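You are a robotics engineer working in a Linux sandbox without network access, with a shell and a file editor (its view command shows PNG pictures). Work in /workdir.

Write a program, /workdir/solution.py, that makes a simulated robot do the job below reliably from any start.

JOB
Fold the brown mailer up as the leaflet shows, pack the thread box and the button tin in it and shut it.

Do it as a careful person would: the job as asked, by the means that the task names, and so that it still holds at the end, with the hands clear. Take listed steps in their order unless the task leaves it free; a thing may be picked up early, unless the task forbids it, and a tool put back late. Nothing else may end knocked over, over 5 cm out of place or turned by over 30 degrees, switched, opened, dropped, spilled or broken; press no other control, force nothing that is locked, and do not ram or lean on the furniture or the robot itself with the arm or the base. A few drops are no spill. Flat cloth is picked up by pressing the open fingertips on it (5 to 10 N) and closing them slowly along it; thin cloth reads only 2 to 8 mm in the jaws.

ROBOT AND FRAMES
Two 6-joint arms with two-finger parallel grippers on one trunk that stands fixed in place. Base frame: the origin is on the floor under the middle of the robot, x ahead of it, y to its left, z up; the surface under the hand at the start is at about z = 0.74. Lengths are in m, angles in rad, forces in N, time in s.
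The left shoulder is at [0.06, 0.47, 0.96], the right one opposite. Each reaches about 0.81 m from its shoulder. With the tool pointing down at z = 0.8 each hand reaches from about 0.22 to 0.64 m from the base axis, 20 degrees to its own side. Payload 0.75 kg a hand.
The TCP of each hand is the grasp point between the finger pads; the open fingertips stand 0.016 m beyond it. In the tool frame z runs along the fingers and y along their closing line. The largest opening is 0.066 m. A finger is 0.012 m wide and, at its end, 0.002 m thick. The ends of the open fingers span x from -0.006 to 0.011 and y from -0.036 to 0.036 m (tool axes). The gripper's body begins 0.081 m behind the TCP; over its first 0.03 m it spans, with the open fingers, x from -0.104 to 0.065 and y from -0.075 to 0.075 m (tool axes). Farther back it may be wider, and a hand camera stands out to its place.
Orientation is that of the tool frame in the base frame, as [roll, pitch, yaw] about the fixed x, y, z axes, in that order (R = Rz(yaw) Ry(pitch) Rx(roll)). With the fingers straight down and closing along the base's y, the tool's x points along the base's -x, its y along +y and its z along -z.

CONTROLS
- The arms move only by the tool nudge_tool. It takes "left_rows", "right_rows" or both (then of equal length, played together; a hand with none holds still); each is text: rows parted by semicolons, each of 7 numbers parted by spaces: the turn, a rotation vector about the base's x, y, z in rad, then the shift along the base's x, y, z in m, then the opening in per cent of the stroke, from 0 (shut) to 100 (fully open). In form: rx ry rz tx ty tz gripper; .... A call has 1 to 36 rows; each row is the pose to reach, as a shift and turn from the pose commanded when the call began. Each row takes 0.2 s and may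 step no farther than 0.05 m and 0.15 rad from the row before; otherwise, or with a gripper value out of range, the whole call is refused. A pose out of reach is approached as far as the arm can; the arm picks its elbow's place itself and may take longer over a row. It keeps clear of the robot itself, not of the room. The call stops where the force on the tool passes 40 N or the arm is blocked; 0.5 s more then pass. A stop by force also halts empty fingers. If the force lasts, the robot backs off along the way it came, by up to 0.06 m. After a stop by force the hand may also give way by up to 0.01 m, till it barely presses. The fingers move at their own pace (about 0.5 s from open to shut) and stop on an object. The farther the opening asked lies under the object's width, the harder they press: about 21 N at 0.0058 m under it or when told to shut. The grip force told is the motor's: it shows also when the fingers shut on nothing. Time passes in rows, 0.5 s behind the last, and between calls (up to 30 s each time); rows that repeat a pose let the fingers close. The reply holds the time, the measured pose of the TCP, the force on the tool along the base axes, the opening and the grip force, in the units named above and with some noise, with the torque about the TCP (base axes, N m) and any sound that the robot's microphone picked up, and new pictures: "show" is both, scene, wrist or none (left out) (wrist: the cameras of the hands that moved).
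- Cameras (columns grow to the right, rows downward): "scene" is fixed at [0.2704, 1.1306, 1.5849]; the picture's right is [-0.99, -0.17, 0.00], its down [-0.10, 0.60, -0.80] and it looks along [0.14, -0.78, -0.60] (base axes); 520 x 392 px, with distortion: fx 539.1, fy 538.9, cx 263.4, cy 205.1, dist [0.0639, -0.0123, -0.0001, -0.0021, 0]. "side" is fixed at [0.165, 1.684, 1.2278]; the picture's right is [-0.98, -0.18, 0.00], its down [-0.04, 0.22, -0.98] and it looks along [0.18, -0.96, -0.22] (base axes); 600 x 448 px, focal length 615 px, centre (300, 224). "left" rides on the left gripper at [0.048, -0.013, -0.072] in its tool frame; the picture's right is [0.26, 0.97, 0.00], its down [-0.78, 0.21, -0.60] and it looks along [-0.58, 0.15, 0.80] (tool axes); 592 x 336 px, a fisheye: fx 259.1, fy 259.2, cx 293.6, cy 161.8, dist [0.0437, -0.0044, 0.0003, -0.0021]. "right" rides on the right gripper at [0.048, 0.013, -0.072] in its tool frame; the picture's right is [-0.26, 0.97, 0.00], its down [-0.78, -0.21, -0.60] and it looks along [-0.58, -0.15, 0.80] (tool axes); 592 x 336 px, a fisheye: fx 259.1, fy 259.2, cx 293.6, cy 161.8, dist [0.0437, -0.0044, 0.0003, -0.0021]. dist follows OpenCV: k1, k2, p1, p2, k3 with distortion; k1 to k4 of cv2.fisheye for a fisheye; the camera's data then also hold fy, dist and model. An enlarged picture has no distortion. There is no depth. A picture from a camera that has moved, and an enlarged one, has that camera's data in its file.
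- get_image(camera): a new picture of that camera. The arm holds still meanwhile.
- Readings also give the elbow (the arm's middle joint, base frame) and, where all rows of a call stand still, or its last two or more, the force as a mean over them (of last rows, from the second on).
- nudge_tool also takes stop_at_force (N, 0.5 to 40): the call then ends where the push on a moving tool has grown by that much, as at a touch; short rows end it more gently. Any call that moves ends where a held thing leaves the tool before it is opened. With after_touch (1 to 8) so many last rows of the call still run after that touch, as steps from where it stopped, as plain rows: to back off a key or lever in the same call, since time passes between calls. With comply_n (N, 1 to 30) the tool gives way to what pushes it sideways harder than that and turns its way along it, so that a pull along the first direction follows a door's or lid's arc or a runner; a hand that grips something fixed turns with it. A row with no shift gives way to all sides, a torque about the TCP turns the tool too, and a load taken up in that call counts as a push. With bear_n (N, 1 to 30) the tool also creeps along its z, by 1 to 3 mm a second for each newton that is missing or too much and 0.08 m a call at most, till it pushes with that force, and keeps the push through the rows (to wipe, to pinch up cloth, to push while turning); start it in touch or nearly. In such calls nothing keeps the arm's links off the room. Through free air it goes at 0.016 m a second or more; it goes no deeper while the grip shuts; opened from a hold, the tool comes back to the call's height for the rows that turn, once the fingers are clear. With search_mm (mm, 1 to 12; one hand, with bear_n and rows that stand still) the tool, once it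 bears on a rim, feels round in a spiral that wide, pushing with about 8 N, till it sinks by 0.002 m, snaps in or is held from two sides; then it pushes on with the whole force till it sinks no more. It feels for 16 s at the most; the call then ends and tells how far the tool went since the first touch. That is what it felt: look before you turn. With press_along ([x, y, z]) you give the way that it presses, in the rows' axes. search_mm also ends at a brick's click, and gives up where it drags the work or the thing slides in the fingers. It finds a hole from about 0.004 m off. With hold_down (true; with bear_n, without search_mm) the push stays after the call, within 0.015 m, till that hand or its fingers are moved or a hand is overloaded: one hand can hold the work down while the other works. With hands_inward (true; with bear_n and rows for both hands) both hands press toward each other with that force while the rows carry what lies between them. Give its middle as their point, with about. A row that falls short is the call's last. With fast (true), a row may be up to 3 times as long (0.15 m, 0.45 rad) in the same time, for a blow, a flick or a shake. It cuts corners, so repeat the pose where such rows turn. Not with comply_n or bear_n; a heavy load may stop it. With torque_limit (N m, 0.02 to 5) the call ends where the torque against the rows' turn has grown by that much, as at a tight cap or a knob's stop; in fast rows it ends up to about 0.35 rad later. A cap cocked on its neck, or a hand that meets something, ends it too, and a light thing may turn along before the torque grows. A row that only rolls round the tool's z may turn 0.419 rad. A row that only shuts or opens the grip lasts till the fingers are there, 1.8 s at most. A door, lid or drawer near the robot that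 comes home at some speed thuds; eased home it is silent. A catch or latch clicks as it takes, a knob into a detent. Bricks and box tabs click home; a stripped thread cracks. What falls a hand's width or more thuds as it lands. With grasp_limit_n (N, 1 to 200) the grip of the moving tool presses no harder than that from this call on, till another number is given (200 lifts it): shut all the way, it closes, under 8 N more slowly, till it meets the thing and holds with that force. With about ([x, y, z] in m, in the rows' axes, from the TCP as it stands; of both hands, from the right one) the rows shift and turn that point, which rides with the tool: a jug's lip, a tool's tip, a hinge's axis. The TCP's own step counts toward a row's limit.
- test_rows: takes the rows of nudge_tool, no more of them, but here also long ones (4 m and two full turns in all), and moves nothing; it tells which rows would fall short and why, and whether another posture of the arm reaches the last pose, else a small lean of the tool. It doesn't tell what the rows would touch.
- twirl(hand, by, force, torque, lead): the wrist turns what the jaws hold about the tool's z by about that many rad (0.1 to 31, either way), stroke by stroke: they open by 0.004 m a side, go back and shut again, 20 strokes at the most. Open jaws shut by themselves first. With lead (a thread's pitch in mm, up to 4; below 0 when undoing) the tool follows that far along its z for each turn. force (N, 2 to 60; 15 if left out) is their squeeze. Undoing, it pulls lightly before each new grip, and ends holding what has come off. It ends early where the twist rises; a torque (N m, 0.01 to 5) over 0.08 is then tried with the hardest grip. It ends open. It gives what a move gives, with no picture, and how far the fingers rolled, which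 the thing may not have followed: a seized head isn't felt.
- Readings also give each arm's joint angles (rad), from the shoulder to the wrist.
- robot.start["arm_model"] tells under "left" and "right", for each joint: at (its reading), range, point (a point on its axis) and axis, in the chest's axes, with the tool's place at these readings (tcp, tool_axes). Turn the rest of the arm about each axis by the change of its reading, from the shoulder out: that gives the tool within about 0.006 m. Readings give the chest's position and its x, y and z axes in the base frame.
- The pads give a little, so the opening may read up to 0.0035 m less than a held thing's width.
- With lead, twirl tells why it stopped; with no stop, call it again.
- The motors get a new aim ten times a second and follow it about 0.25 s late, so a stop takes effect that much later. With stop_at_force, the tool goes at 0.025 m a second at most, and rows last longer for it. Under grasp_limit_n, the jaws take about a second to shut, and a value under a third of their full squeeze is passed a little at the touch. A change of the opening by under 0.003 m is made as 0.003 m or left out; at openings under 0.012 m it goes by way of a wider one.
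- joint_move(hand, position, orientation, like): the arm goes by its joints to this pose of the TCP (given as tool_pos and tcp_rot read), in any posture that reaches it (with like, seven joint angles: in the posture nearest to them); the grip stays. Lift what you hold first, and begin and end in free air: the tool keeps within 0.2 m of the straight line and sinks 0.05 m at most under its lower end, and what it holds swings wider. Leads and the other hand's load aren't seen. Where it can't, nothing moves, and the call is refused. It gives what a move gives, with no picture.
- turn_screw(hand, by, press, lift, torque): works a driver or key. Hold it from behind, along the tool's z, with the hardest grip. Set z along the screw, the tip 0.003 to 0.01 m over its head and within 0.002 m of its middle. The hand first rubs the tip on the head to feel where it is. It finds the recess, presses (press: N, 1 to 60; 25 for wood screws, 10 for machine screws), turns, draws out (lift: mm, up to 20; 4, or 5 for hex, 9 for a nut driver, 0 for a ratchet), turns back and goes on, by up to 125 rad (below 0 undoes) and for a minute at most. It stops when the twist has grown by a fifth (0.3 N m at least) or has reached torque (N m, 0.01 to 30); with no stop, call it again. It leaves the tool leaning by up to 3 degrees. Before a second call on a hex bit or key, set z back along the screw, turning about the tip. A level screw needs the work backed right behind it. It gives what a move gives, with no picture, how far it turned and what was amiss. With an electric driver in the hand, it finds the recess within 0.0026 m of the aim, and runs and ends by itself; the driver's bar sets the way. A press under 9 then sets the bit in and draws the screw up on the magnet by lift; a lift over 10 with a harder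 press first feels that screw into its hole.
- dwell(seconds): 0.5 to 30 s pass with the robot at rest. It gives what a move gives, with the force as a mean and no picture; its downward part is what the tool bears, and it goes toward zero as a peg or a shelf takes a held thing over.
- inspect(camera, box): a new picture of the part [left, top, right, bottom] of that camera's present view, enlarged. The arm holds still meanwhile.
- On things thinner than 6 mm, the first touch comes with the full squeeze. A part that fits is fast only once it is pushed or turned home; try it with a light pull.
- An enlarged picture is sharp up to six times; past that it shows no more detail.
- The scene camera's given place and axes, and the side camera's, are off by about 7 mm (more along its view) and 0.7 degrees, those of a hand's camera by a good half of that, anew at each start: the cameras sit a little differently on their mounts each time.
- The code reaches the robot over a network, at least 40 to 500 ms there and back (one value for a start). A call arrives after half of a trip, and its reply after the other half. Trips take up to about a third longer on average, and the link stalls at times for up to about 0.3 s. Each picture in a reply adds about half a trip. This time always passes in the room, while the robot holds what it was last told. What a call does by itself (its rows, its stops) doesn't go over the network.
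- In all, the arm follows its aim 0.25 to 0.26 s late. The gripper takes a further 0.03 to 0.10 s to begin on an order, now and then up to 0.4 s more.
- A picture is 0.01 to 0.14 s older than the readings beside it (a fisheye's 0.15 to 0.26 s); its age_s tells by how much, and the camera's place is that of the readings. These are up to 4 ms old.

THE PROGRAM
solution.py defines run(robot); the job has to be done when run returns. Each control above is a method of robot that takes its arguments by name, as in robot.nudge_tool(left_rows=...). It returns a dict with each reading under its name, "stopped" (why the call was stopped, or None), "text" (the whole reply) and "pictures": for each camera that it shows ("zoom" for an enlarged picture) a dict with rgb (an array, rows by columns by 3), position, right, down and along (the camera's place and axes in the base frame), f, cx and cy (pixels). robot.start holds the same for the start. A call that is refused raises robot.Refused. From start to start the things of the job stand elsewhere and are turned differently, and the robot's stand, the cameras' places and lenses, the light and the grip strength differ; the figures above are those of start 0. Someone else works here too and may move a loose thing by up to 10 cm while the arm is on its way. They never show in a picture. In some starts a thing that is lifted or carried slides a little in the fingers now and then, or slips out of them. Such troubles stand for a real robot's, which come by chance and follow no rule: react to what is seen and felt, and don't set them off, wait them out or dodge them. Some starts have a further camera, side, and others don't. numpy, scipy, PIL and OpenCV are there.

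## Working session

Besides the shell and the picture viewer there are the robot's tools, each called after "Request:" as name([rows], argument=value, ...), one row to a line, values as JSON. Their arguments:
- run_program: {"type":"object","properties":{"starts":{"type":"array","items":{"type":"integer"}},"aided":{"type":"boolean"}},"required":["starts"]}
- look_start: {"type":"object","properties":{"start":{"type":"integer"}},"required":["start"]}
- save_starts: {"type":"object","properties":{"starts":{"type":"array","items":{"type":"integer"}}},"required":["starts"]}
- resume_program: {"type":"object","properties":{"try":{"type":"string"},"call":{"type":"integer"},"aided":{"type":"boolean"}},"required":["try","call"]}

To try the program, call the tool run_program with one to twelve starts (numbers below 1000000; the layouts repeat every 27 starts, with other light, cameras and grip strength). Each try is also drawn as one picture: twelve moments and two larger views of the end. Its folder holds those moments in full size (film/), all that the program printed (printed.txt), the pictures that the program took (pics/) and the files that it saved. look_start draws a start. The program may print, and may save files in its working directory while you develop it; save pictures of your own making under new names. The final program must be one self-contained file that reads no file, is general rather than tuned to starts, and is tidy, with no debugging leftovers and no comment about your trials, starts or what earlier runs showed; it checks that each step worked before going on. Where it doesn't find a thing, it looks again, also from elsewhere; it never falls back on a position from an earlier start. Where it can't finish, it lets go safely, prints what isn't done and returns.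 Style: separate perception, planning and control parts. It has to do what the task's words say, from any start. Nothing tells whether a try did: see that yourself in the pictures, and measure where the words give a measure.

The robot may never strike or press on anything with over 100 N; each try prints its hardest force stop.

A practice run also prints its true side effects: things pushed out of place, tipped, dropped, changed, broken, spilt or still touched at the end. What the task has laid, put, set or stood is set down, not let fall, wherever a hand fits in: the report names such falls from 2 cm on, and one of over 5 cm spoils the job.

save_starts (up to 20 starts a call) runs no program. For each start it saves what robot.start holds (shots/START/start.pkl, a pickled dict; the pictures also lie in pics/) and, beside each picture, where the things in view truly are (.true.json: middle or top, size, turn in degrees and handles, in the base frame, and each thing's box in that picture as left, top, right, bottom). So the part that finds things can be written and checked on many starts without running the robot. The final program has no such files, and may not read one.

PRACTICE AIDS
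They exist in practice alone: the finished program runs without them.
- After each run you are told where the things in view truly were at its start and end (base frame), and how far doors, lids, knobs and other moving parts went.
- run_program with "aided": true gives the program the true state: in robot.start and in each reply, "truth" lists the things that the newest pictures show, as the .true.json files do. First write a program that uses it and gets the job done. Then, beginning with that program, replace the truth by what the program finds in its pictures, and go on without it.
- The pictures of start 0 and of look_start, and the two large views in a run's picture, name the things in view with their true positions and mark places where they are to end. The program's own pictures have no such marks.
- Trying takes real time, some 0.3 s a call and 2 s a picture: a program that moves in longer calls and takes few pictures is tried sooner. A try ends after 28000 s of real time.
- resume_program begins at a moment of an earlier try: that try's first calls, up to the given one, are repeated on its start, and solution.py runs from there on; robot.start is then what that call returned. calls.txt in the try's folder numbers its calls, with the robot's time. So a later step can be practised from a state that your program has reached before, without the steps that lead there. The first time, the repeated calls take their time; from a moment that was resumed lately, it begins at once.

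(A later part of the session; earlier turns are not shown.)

```bash
cd /workdir; wc -l src/*.py dev.py exp.py; cat src/a_geometry.py src/b_models.py
```

```text
   92 src/a_geometry.py
  220 src/b_models.py
  193 src/c_perception.py
   84 src/d_planning.py
  199 src/e_control.py
  156 src/f_job.py
   82 dev.py
   24 exp.py
 1050 total
"""Fold a roll-end mailer, pack the thread box and the button tin in it and shut it."""
import cv2
import numpy as np
from scipy.ndimage import map_coordinates
from scipy.optimize import least_squares
from scipy.spatial import cKDTree
from scipy.spatial.transform import Rotation

# ---------------------------------------------------------------- geometry

MM = 0.001
TABLE_Z = 0.74
SIDES = {"left": 1, "right": -1}
UP = np.array([0.0, 0.0, 1.0])


class Failure(Exception):
    """A step of the job could not be done."""


class Stopped(Failure):
    """A move ended before its last row."""


def unit(v):
    v = np.asarray(v, float)
    return v / np.linalg.norm(v, axis=-1, keepdims=True)


def rot(vector):
    """Rotation matrix of a rotation vector."""
    x, y, z = vector
    angle = np.sqrt(x * x + y * y + z * z)
    if angle < 1e-12:
        return np.eye(3)
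    k = np.array([[0, -z, y], [z, 0, -x], [-y, x, 0]]) / angle
    return np.eye(3) + np.sin(angle) * k + (1 - np.cos(angle)) * (k @ k)


def rotvec(matrix):
    return Rotation.from_matrix(matrix).as_rotvec()


def pose(rotation=np.eye(3), position=(0, 0, 0)):
    out = np.eye(4)
    out[:3, :3], out[:3, 3] = rotation, position
    return out


def twist(x):
    """Pose from a rotation vector followed by a shift."""
    return pose(rot(x[:3]), x[3:6])


def inverse(frame):
    return pose(frame[:3, :3].T, -frame[:3, :3].T @ frame[:3, 3])


def apply(frame, points):
    return np.asarray(points) @ frame[:3, :3].T + frame[:3, 3]


def turn_about(point, vector):
    rotation = rot(vector)
    return pose(rotation, point - rotation @ point)


def shifted(frame, shift):
    return pose(frame[:3, :3], frame[:3, 3] + shift)


def between(a, b, part):
    turn = rotvec(b[:3, :3] @ a[:3, :3].T)
    return pose(rot(turn * part) @ a[:3, :3], a[:3, 3] + (b[:3, 3] - a[:3, 3]) * part)


def flat_pose(x, y, yaw, z):
    return pose(rot(UP * yaw), (x, y, z))


def wrap(angle):
    return (angle + np.pi) % (2 * np.pi) - np.pi


DOWN = np.diag([-1.0, 1.0, -1.0])


def attitude(lean=(0, 0), spin=0):
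    """Tool rotation, in degrees: fingers down with the camera toward -x, spun about the
    vertical, then leaned so that the wrist goes toward the vector `lean`."""
    return rot(np.cross(UP, np.radians([*lean, 0]))) @ rot(UP * np.radians(spin)) @ DOWN

# ---------------------------------------------------------------- models

CARD = 3 * MM
OPENING = 0.066
TIP = np.array([2.5, 0, 17]) * MM  # middle between the fingertips, in the tool frame


class Panel:
    """A stiff panel of the blank. The mailer's frame has its origin in the middle of the
    floor panel, x toward the lid and y to the left; a positive angle folds a panel up."""

    def __init__(self, parent, pivot, outward, outline, creases):
        self.parent = parent
        self.pivot = np.append(pivot, 0) * MM
        self.outward = np.append(outward, 0).astype(float)
        self.axis = np.cross(self.outward, UP)
        self.outline = np.c_[outline, np.zeros(len(outline))] * MM
        self.creases = creases  # indices of the outline's sides that are no cut edges


def mailer_panels():
    def both(half):
        return half + [(x, -y) for x, y in half[::-1]]

    def across(half):
        return half + [(-x, y) for x, y in half[::-1]]

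    panels = {
        "floor": Panel(None, (0, 0), (0, 0), both([(-51.5, 88.2), (51.5, 88.2)]), {0, 1, 2, 3}),
        "front": Panel("floor", (-51.5, 0), (-1, 0),
                       both([(-101, 3), (-104, 8), (-110.5, 10), (-110.5, 85.5), (-51.5, 85.5)]), {3, 4, 5}),
        "back": Panel("floor", (51.5, 0), (1, 0), both([(51.5, 85.5), (110.4, 85.5)]), {0, 1, 2, 3}),
        "lid": Panel("back", (110.4, 0), (1, 0), both([(110.4, 77.5), (210.2, 77.5)]), {0, 1, 2, 3}),
        "tuck": Panel("lid", (210.2, 0), (1, 0),
                      both([(210.2, 72.7), (241, 72.6), (249.5, 70.9), (256.4, 66), (261.2, 59), (262.9, 51)]), {11}),
    }
    ear = [(55, 84.8), (55, 128.5), (58.5, 132), (93, 132), (107, 108), (108.5, 84.8)]
    wing = [(113.5, 76.8), (113.8, 83), (119.6, 97.3), (135, 112.8), (155, 126.6), (186, 126.6), (203.7, 76.8)]
    for side, s in SIDES.items():
        def add(name, parent, y, outline, creases):
            panels[f"{side} {name}"] = Panel(parent, (0, s * y), (0, s), [(a, s * b) for a, b in outline], creases)

        add("outer", "floor", 88.2, across([(53, 88.2), (53, 147.2)]), {1, 3})
        add("top", f"{side} outer", 147.2, across([(49, 147.2), (49, 154.2)]), {1, 3})
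        add("inner", f"{side} top", 154.2, across([(49, 154.2), (46, 211.3), (10, 211.3), (10, 214.3)]), {2, 3, 4, 7})
        add("front ear", "front", 84.8, [(-a, b) for a, b in ear], {5})
        add("back ear", "back", 84.8, ear, {5})
        add("wing", "lid", 76.8, wing, {6})
    return panels


PANELS = mailer_panels()


def panel_frames(angles):
    """Where each panel's part of the flat blank has gone, for crease angles in degrees."""
    frames = {}
    for name, panel in PANELS.items():
        if panel.parent is None:
            frames[name] = np.eye(4)
        else:
            turn = turn_about(panel.pivot, panel.axis * np.radians(angles.get(name, 0.0)))
            frames[name] = frames[panel.parent] @ turn
    return frames


def cut_edge_samples(spacing=4 * MM):
    """Points along the cut edges of the flat blank, their outward normals and their panels."""
    points, normals, names = [], [], []
    for name, panel in PANELS.items():
        ring = panel.outline
        sense = np.sign(np.cross(ring, np.roll(ring, -1, 0))[:, 2].sum())
        for i, (a, b) in enumerate(zip(ring, np.roll(ring, -1, 0))):
            count = int(np.linalg.norm(b - a) / spacing)
            if i in panel.creases or count < 2:
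                continue
            points += [a + (b - a) * (k + 0.5) / count for k in range(count)]
            normals += [sense * np.cross(unit(b - a), UP)] * count
            names += [name] * count
    return np.array(points), np.array(normals), np.array(names)


def inside_outline(outline, points):
    x, y = points[..., 0, None], points[..., 1, None]
    (x0, y0), (x1, y1) = outline[:, :2].T, np.roll(outline, -1, 0)[:, :2].T
    crosses = ((y0 > y) != (y1 > y)) & (x < x0 + (y - y0) * (x1 - x0) / (y1 - y0 + 1e-15))
    return crosses.sum(-1) % 2 == 1


def panel_distance(name, frame, points):
    """Distance of points from a panel whose part of the flat blank has gone to `frame`."""
    local, ring = apply(inverse(frame), points), PANELS[name].outline[:, :2]
    sides, offsets = np.roll(ring, -1, 0) - ring, local[:, None, :2] - ring
    along = np.clip((offsets * sides).sum(-1) / (sides ** 2).sum(-1), 0, 1)
    aside = np.linalg.norm(offsets - along[..., None] * sides, axis=-1).min(1) * ~inside_outline(ring, local)
    return np.hypot(aside, local[:, 2]) - CARD / 2


def blank_border():
    """Samples of the flat blank's outer border, on its upper face."""
    points, normals, _ = cut_edge_samples()
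    free = ~np.any([inside_outline(p.outline, points + 5 * MM * normals) for p in PANELS.values()], axis=0)
    return points[free] + UP * CARD / 2, normals[free]


def finger_border():
    """Points and tangents of the open fingers' ends, as the hand's own camera sees them."""
    near, far, outer = np.array([[7.5, 33.3, 17.2], [-2.4, 33.3, 17.2], [7.5, 35.5, 17.2]]) * MM
    up_outer, up_far = np.array([0.208, 0.41, -1]), np.array([-0.348, 0.093, -1])
    rise, part = np.arange(3, 36, 2)[:, None] * MM, np.linspace(0.2, 0.8, 6)[:, None]
    points = np.vstack([outer + rise * up_outer, near + part * (far - near), far + rise * up_far])
    tangents = unit(np.vstack([0 * rise - up_outer, 0 * part + far - near, 0 * rise + up_far]))
    mirror = np.array([1, -1, 1])
    return np.vstack([points, points * mirror]), np.vstack([tangents, -tangents * mirror])


def frustum(low, high):
    """A lattice through a solid between two rectangles, each (height behind the fingertips,
    least x, most x, least y, most y) in mm, in the axes of the tool."""
    def spread(a, b):
        return np.linspace(a, b, int(abs(b - a) / 18) + 2)

    points = []
    for height in spread(low[0], high[0]):
        _, x0, x1, y0, y1 = np.add(low, np.subtract(high, low) * (height - low[0]) / (high[0] - low[0]))
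        points += [(x, y, -height) for x in spread(x0, x1) for y in spread(y0, y1)]
    return np.array(points) * MM


FINGER = np.vstack([frustum((0, -5, 5, 0, 2.5), (62, -28, 18, 6, 27)), frustum((70, -26, 16, 6, 27), (80, -23, 14, 6, 27))])
PALM = np.vstack([frustum((86, -30, 25, -76, 76), (116, -30, 25, -76, 76)), frustum((130, -37, 28, -26, 26), (225, -37, 28, -28, 28)),
                  frustum((113, -112, -64, -22, 22), (158, -102, -32, -22, 22)), frustum((80, 38, 64, -25, 25), (105, 25, 60, -25, 25))])


def hand_points(tip, width):
    finger = FINGER + [0, width / 2, 0]
    return apply(tip, np.vstack([finger, finger * [1, -1, 1], PALM]))


def platform_distance(points):
    """Distance of points from the robot's own platform, which overhangs the table."""
    return np.hypot(np.maximum(points[:, 0] - 0.175, 0), np.maximum(points[:, 2] - 0.835, 0)).min()


class Mailer:
    """What is known of the mailer: its place and its creases' angles."""

    def __init__(self, frame):
        self.frame, self.angles = frame, {}

    def tool(self, point, lean=(0, 0), spin=0, finger=0.0):
        """A tool pose from a point in mm and an attitude in the mailer's frame; the point
        is that of the spot `finger` mm along the closing line from between the fingertips."""
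        return self.frame @ pose(attitude(lean, spin), np.asarray(point, float) * MM) @ pose(position=(0, -finger * MM, 0))

    def distance(self, points):
        frames = panel_frames(self.angles)
        return np.min([panel_distance(name, self.frame @ frames[name], points) for name in PANELS], axis=0)


class Kinematics:
    """One arm's six joints. Poses are those of the TCP as the motors read it."""

    JOINTS = [0, 1, 3, 4, 5, 6]

    def __init__(self, start, side):
        model = start["arm_model"][side]
        axes, origin = np.array(start["chest axes"]), np.array(start["chest position"])
        self.home = np.array(model["at"])[self.JOINTS]
        self.limits = np.array(model["range"])[self.JOINTS]
        self.points = np.array(model["point"])[self.JOINTS] @ axes + origin
        self.axes = unit(np.array(model["axis"])[self.JOINTS] @ axes)
        rotation = Rotation.from_matrix((np.array(model["tool_axes"]) @ axes).T).as_matrix()
        self.tool = pose(rotation, np.array(model["tcp"]) @ axes + origin)
        self.upright, self.points, self.axes = self.chain(np.zeros(6))
        self.tool, self.home = self.upright, np.zeros(6)
        self.shoulder, elbow, wrist = self.points[[1, 2, 4]]
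        self.upper, self.fore = np.linalg.norm(elbow - self.shoulder), np.linalg.norm(wrist - elbow)
        self.crook = np.arctan2(*(elbow - self.shoulder)[[0, 2]])
        self.wrist = apply(inverse(self.upright), wrist)

    def chain(self, joints):
        frame, points, axes = np.eye(4), [], []
        for point, axis, angle in zip(self.points, self.axes, joints - self.home):
            points.append(apply(frame, point))
            axes.append(frame[:3, :3] @ axis)
            frame = frame @ turn_about(point, axis * angle)
        return frame @ self.tool, np.array(points), np.array(axes)

    def forward(self, joints):
        return self.chain(joints)[0]

    def jacobian(self, joints):
        tool, points, axes = self.chain(joints)
        return np.vstack([np.cross(axes, tool[:3, 3] - points).T, axes.T])

    def solve(self, tool):
        """Joint angles for a pose, elbow up and wrist bent down; None if it is too far."""
        reach = apply(tool, self.wrist) - self.shoulder
        span = np.linalg.norm(reach)
        if not 0.1 < span < self.upper + self.fore - 2 * MM:
            return None
        azimuth, dip = np.arctan2(reach[1], reach[0]), np.arccos(reach[2] / span)
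        upper = dip - np.arccos((self.upper ** 2 + span ** 2 - self.fore ** 2) / (2 * self.upper * span))
        fore = dip + np.arccos((self.fore ** 2 + span ** 2 - self.upper ** 2) / (2 * self.fore * span))
        rest = (rot(UP * azimuth) @ rot([0, fore, 0])).T @ tool[:3, :3] @ self.upright[:3, :3].T
        roll, bend = np.arctan2(rest[1, 2], rest[0, 2]), np.arccos(np.clip(rest[2, 2], -1, 1))
        spin = np.arctan2(rest[2, 1], -rest[2, 0])
        sense = np.sign(self.axes[:, 2])
        return np.array([sense[0] * azimuth, upper - self.crook, fore - upper + self.crook,
                         sense[3] * roll, bend, sense[5] * spin])

    def margin(self, joints):
        """How far a posture is from the joints' ends and from a straight wrist or elbow."""
        if joints is None:
            return -1.0
        ends = min((joints - self.limits[:, 0]).min(), (self.limits[:, 1] - joints).min())
        return min(ends, joints[4] - 0.08, joints[2] - self.crook - 0.15)
```

```bash
cd /workdir; cat src/d_planning.py src/e_control.py
```

```text
# ---------------------------------------------------------------- planning

def survey_poses(hand, mailer):
    """Poses that show the blank to a hand's camera from differing postures."""
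    spot = apply(mailer, [0.03, 0.03 * SIDES[hand.side], 0])
    way = spot - hand.kinematics.shoulder
    facing = rot(UP * np.arctan2(way[1], way[0]))
    poses = []
    for back, aside, spin, distance in [(10, 0, 0, 0.14), (35, -20, 60, 0.12), (0, 15, 100, 0.11),
                                        (35, 0, 0, 0.09), (30, 25, -50, 0.12), (5, -20, -100, 0.11)]:
        for more in range(0, 60, 5):
            rotation = facing @ attitude((-back - more, aside), spin)
            tip = pose(rotation, spot - rotation[:, 2] * (distance + more * MM))
            if hand.margin(tip) > 0.1 and tip[2, 3] > TABLE_Z + 0.06:
                poses.append(tip)
                break
    return poses


def drawn_back(tip, distance):
    return shifted(tip, -distance * tip[:3, 2])


def ease(hand, way):
    """How safely a hand can follow straight lines through the poses; below 0 it cannot."""
    tips = [between(a, b, part) for a, b in zip(way, way[1:]) for part in (0, 0.25, 0.5, 0.75)] + [way[-1]]
    rows = [hand.joints_for(tip) for tip in tips]
    margin = min(hand.kinematics.margin(joints) for joints in rows)
    if margin < 0 or np.abs(np.diff(rows + rows[-1:], axis=0)).max() > 0.7:
        return -1.0
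    return min(margin, 10 * min(platform_distance(hand_points(tip, OPENING)) for tip in tips) - 0.01)


def easiest(options, rate, enough=0.15):
    """The first option that rates well enough, else the best."""
    best = (0.0, None)
    for option in options:
        rating = rate(option)
        if rating >= enough:
            return option
        best = max(best, (rating, option), key=lambda pair: pair[0])
    if best[1] is None:
        raise Failure("a place is out of the hand's reach")
    return best[1]


def arm_solid(hand, joints):
    """Points of a hand and its forearm, and their radii."""
    points, axes = hand_points(hand.tip_at(joints), hand.grip * OPENING / 100), hand.kinematics.chain(joints)[1]
    forearm = np.linspace(axes[2], axes[4], 10)
    return np.vstack([points, forearm]), np.r_[np.zeros(len(points)), np.full(len(forearm), 0.04)]


def clearance(hand, joints, mailer, other):
    """The least distance of an arm from the mailer, the other arm, the platform and low things on the table."""
    (points, radii), (others, other_radii) = arm_solid(hand, joints), arm_solid(other, other.aim)
    gaps, nearest = cKDTree(others).query(points)
    return min((mailer.distance(points) - radii).min(), (gaps - radii - other_radii[nearest]).min(),
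               platform_distance(points), points[:, 2].min() - TABLE_Z - 0.02)


def rest_pose(hand):
    side = SIDES[hand.side]
    return pose(attitude(spin=-30 * side), (0.34, 0.33 * side, 0.98))


def plan_travel(hand, tip, mailer, other):
    """Postures through which a hand gets to a pose, by the joints' direct ways, without touching anything."""
    side, here = SIDES[hand.side], hand.goal
    aside = [shifted(end, shift) for shift in ([0, 0, 0.06], [0, 0.08 * side, 0.06], [0, 0.15 * side, 0.12]) for end in (here, tip)]
    pairs = list(zip(aside[::2], aside[1::2]))
    routes = [()] + [(via,) for via in aside] + pairs + [(rest_pose(hand),)] + [(a, rest_pose(hand), b) for a, b in pairs]
    routes = [[hand.joints_for(stop) for stop in (*route, tip)] for route in routes]
    routes = [route for route in routes if min(map(hand.kinematics.margin, route)) > 0]

    def room(route):
        return min(clearance(hand, joints, mailer, other)
                   for a, b in zip([hand.aim] + route, route) for joints in np.linspace(a, b, int(np.abs(b - a).max() / 0.1) + 3))

    if not routes:
        raise Failure(f"the {hand.side} hand cannot reach {np.round(tip[:3, 3], 2)}")
    at_ends = min(clearance(hand, joints, mailer, other) for joints in (hand.aim, routes[0][-1]))
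    return easiest(routes, lambda route: 1 + room(route), 1 + min(0.015, at_ends - 2 * MM))

# ---------------------------------------------------------------- control

FRICTION = np.array([3, 13, 11, 6, 8, 8]) * 1e-3  # how far each joint trails its command, rad
STIFFNESS = np.array([45, 265, 227, 10.4, 37, 10.4])  # N m a radian
MOST_TRIM = np.array([0.08, 0.03, 0.03, 0.2, 0.08, 0.08])  # as much as some 10 N at the fingertips need
ROW_TIME = 0.2


def step_length(a, b):
    """The step between two poses, as a part of the longest that a row may take."""
    return max(np.linalg.norm((b - a)[:3, 3]) / 0.048, np.linalg.norm(rotvec(b[:3, :3] @ a[:3, :3].T)) / 0.145)


class Hand:
    """One arm. Poses given to it are true poses of the point between the fingertips."""

    def __init__(self, side, start):
        self.side = side
        self.kinematics = Kinematics(start, side)
        self.offsets, self.trim, self.heading = np.zeros(6), np.zeros(6), np.zeros(6)
        self.push, self.pushing_finger = np.zeros(3), 0
        self.read(start)
        self.aim, self.grip = self.joints.copy(), 100.0
        self.told_mount = inverse(self.kinematics.forward(self.joints)) @ Picture(start["pictures"][side]).told
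        self.mount = self.seen_mount = self.told_mount
        self.mount_weight = np.diag(1 / MOUNT_SPREAD)
        self.command = self.kinematics.forward(self.joints + self.sag(self.joints))

    def read(self, reply):
        self.joints = np.array(reply[f"{self.side}_joint angles"])[Kinematics.JOINTS]
        self.width = reply[f"{self.side}_gripper_width"]
        self.force = np.array(reply[f"{self.side}_ft_force"])

    def tip_at(self, joints):
        return self.kinematics.forward(joints + self.offsets) @ pose(position=TIP)

    def joints_for(self, tip):
        joints = self.kinematics.solve(tip @ pose(position=-TIP))
        return None if joints is None else joints - self.offsets

    def margin(self, tip):
        return self.kinematics.margin(self.joints_for(tip))

    @property
    def tip(self):
        return self.tip_at(self.joints)

    @property
    def goal(self):
        return self.tip_at(self.aim)

    @property
    def camera(self):
        return self.kinematics.forward(self.joints + self.offsets) @ self.mount

    def sag(self, joints):
        """What to add to the joints' command against their sagging under the arm's weight."""
        upper, fore = np.sin(joints[1] + self.kinematics.crook), np.sin(joints[1] + joints[2])
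        return -np.array([0, 0.012 * upper + 0.009 * fore, 0.007 * fore, 0, 0, 0])

    def strain(self, joints):
        """What to add to the joints' command so that the pushing finger exerts its push."""
        lever = self.kinematics.forward(joints)[:3, :3] @ (TIP + [0, self.pushing_finger * self.width / 2, 0])
        return self.kinematics.jacobian(joints).T @ np.r_[self.push, np.cross(lever, self.push)] / STIFFNESS

    def command_for(self, joints):
        """Take `joints` as the next aim; the pose to command for it, leading each joint by its friction."""
        self.heading = np.clip(self.heading + (joints - self.aim) / (0.03 if self.push.any() else 0.003), -1, 1)
        self.aim = joints
        return self.kinematics.forward(joints + self.sag(joints) + self.strain(joints) + self.trim + FRICTION * self.heading)

    def rows(self, commands):
        """The text of one call's rows."""
        begin, self.command = self.command, commands[-1]
        rows = [(*rotvec(c[:3, :3] @ begin[:3, :3].T), *(c - begin)[:3, 3], self.grip) for c in commands]
        return ";".join(" ".join(f"{x:.6f}" for x in row) for row in rows)

    def halted(self):
        """A stop has made the measured pose the commanded one."""
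        self.aim, self.command = self.joints.copy(), self.kinematics.forward(self.joints)
        self.trim, self.push = np.zeros(6), np.zeros(3)

    def correct(self, bearing=None, gain=0.8):
        """Trim the command by what the hand misses of its aim, except along the direction it bears on."""
        miss = self.aim - self.joints
        if bearing is not None:
            tip, goal = self.tip, self.goal
            level = self.joints_for(shifted(goal, bearing * (bearing @ (tip - goal)[:3, 3])))
            miss = miss if level is None else level - self.joints
        overshot = (miss * self.heading < 0) & (np.abs(miss) > 0.002)
        self.heading = np.where(overshot, -np.sign(self.heading), self.heading)
        self.trim = np.clip(self.trim + gain * miss * np.where(overshot, 0.5, 1), -MOST_TRIM, MOST_TRIM)

    def line(self, tips, speed=0.1):
        """Joint angles, row by row, along straight lines through the poses."""
        rows, last = [], self.goal
        for tip in tips:
            turn = np.linalg.norm(rotvec(tip[:3, :3] @ last[:3, :3].T))
            way = max(np.linalg.norm(tip[:3, 3] - last[:3, 3]), turn * 0.1)
            count = max(1, int(np.ceil(max(way / (speed * ROW_TIME), turn / 0.1) - 0.01)))
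            rows += [self.joints_for(between(last, tip, (k + 1) / count)) for k in range(count)]
            last = tip
        if min(self.kinematics.margin(joints) for joints in rows) < 0:
            raise Failure(f"the {self.side} hand cannot reach {np.round(last[:3, 3], 3)}")
        return rows

    def swing(self, postures):
        """Joint angles, row by row, on the joints' direct ways through the postures."""
        rows = []
        for a, b in zip([self.aim] + postures, postures):
            rates = [self.kinematics.jacobian(joints) @ (b - a) for joints in np.linspace(a, b, 5)]
            count = int(max(max(np.linalg.norm(r[:3]) / 0.033, np.linalg.norm(r[3:]) / 0.11) for r in rates)) + 1
            rows += list(np.linspace(a, b, count + 1)[1:])
        return rows


class Arms:
    """Both arms and the cameras."""

    def __init__(self, robot):
        self.robot = robot
        self.hands = {side: Hand(side, robot.start) for side in SIDES}
        self.left, self.right = self.hands["left"], self.hands["right"]
        self.fixed = {name: np.eye(4) for name in ("scene", "side") if name in robot.start["pictures"]}
        self.reply = None

    def take(self, reply):
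        self.reply = reply
        for hand in self.hands.values():
            hand.read(reply)

    def anchor(self, hand):
        """Make the commanded pose known by giving it outright."""
        hand.command = hand.command_for(hand.aim)
        self.take(self.robot.joint_move(hand=hand.side, position=hand.command[:3, 3].tolist(),
                                        orientation=Rotation.from_matrix(hand.command[:3, :3]).as_euler("xyz").tolist(),
                                        like=np.insert(hand.aim, 2, 0.0).tolist()))

    def play(self, paths, **options):
        """Run rows of joint angles; `paths` maps hands to their rows."""
        steps, last = [], {hand: hand.command for hand in paths}
        for k in range(max(len(path) for path in paths.values())):
            new = {hand: hand.command_for(path[min(k, len(path) - 1)]) for hand, path in paths.items()}
            parts = int(max(step_length(last[hand], new[hand]) for hand in paths)) + 1
            steps += [{hand: between(last[hand], new[hand], (i + 1) / parts) for hand in paths} for i in range(parts)]
            last = new
        for first in range(0, len(steps), 36):
            rows = {f"{hand.side}_rows": hand.rows([step[hand] for step in steps[first:first + 36]]) for hand in paths}
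            self.take(self.robot.nudge_tool(**rows, **options))
            if self.reply["stopped"] or "out of reach" in self.reply["text"]:
                for hand in paths:
                    hand.halted()
                raise Stopped(f"a move fell short: {self.reply['stopped'] or self.reply['text'].split('out of reach')[1][:150]}")

    def move(self, hand, *tips, speed=0.1, **options):
        self.play({hand: hand.line(tips, speed)}, **options)

    def other(self, hand):
        return self.right if hand is self.left else self.left

    def travel(self, hand, tip, mailer):
        """Go to a pose through free air."""
        hand.trim, hand.push = np.zeros(6), np.zeros(3)
        self.play({hand: hand.swing(plan_travel(hand, tip, mailer, self.other(hand)))})

    def set_grip(self, hand, width, **options):
        hand.grip = float(np.clip(100 * width / OPENING, 0, 100))
        self.play({hand: [hand.aim] * 3}, **options)

    def settle(self, hand, tolerance=2 * MM):
        """In free air, trim the command until the hand is where it is aimed."""
        for _ in range(2):
            if np.linalg.norm((hand.tip - hand.goal)[:3, 3]) < tolerance:
                break
            hand.correct()
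            self.play({hand: [hand.aim]})

    def press(self, hand, force, finger=0, aside=0):
        """Bear down where the hand stands with about that force, and push with the vector `aside`."""
        hand.push, hand.pushing_finger = aside - UP * force, finger
        hand.heading = np.clip(hand.strain(hand.aim) / FRICTION, -1, 1)
        self.play({hand: [hand.aim] * 2})

    def track(self, hand, tips, speed=0.05, bearing=None):
        """Go through the poses under load, trimming the command after each."""
        for tip in tips:
            self.move(hand, tip, speed=speed)
            hand.correct(bearing)

    def look(self, name):
        picture = Picture(self.robot.get_image(camera=name)["pictures"][name])
        if name in self.hands:
            hand = self.hands[name]
            picture.frame = hand.camera
        else:
            picture.frame = picture.told @ self.fixed[name]
        return picture
```

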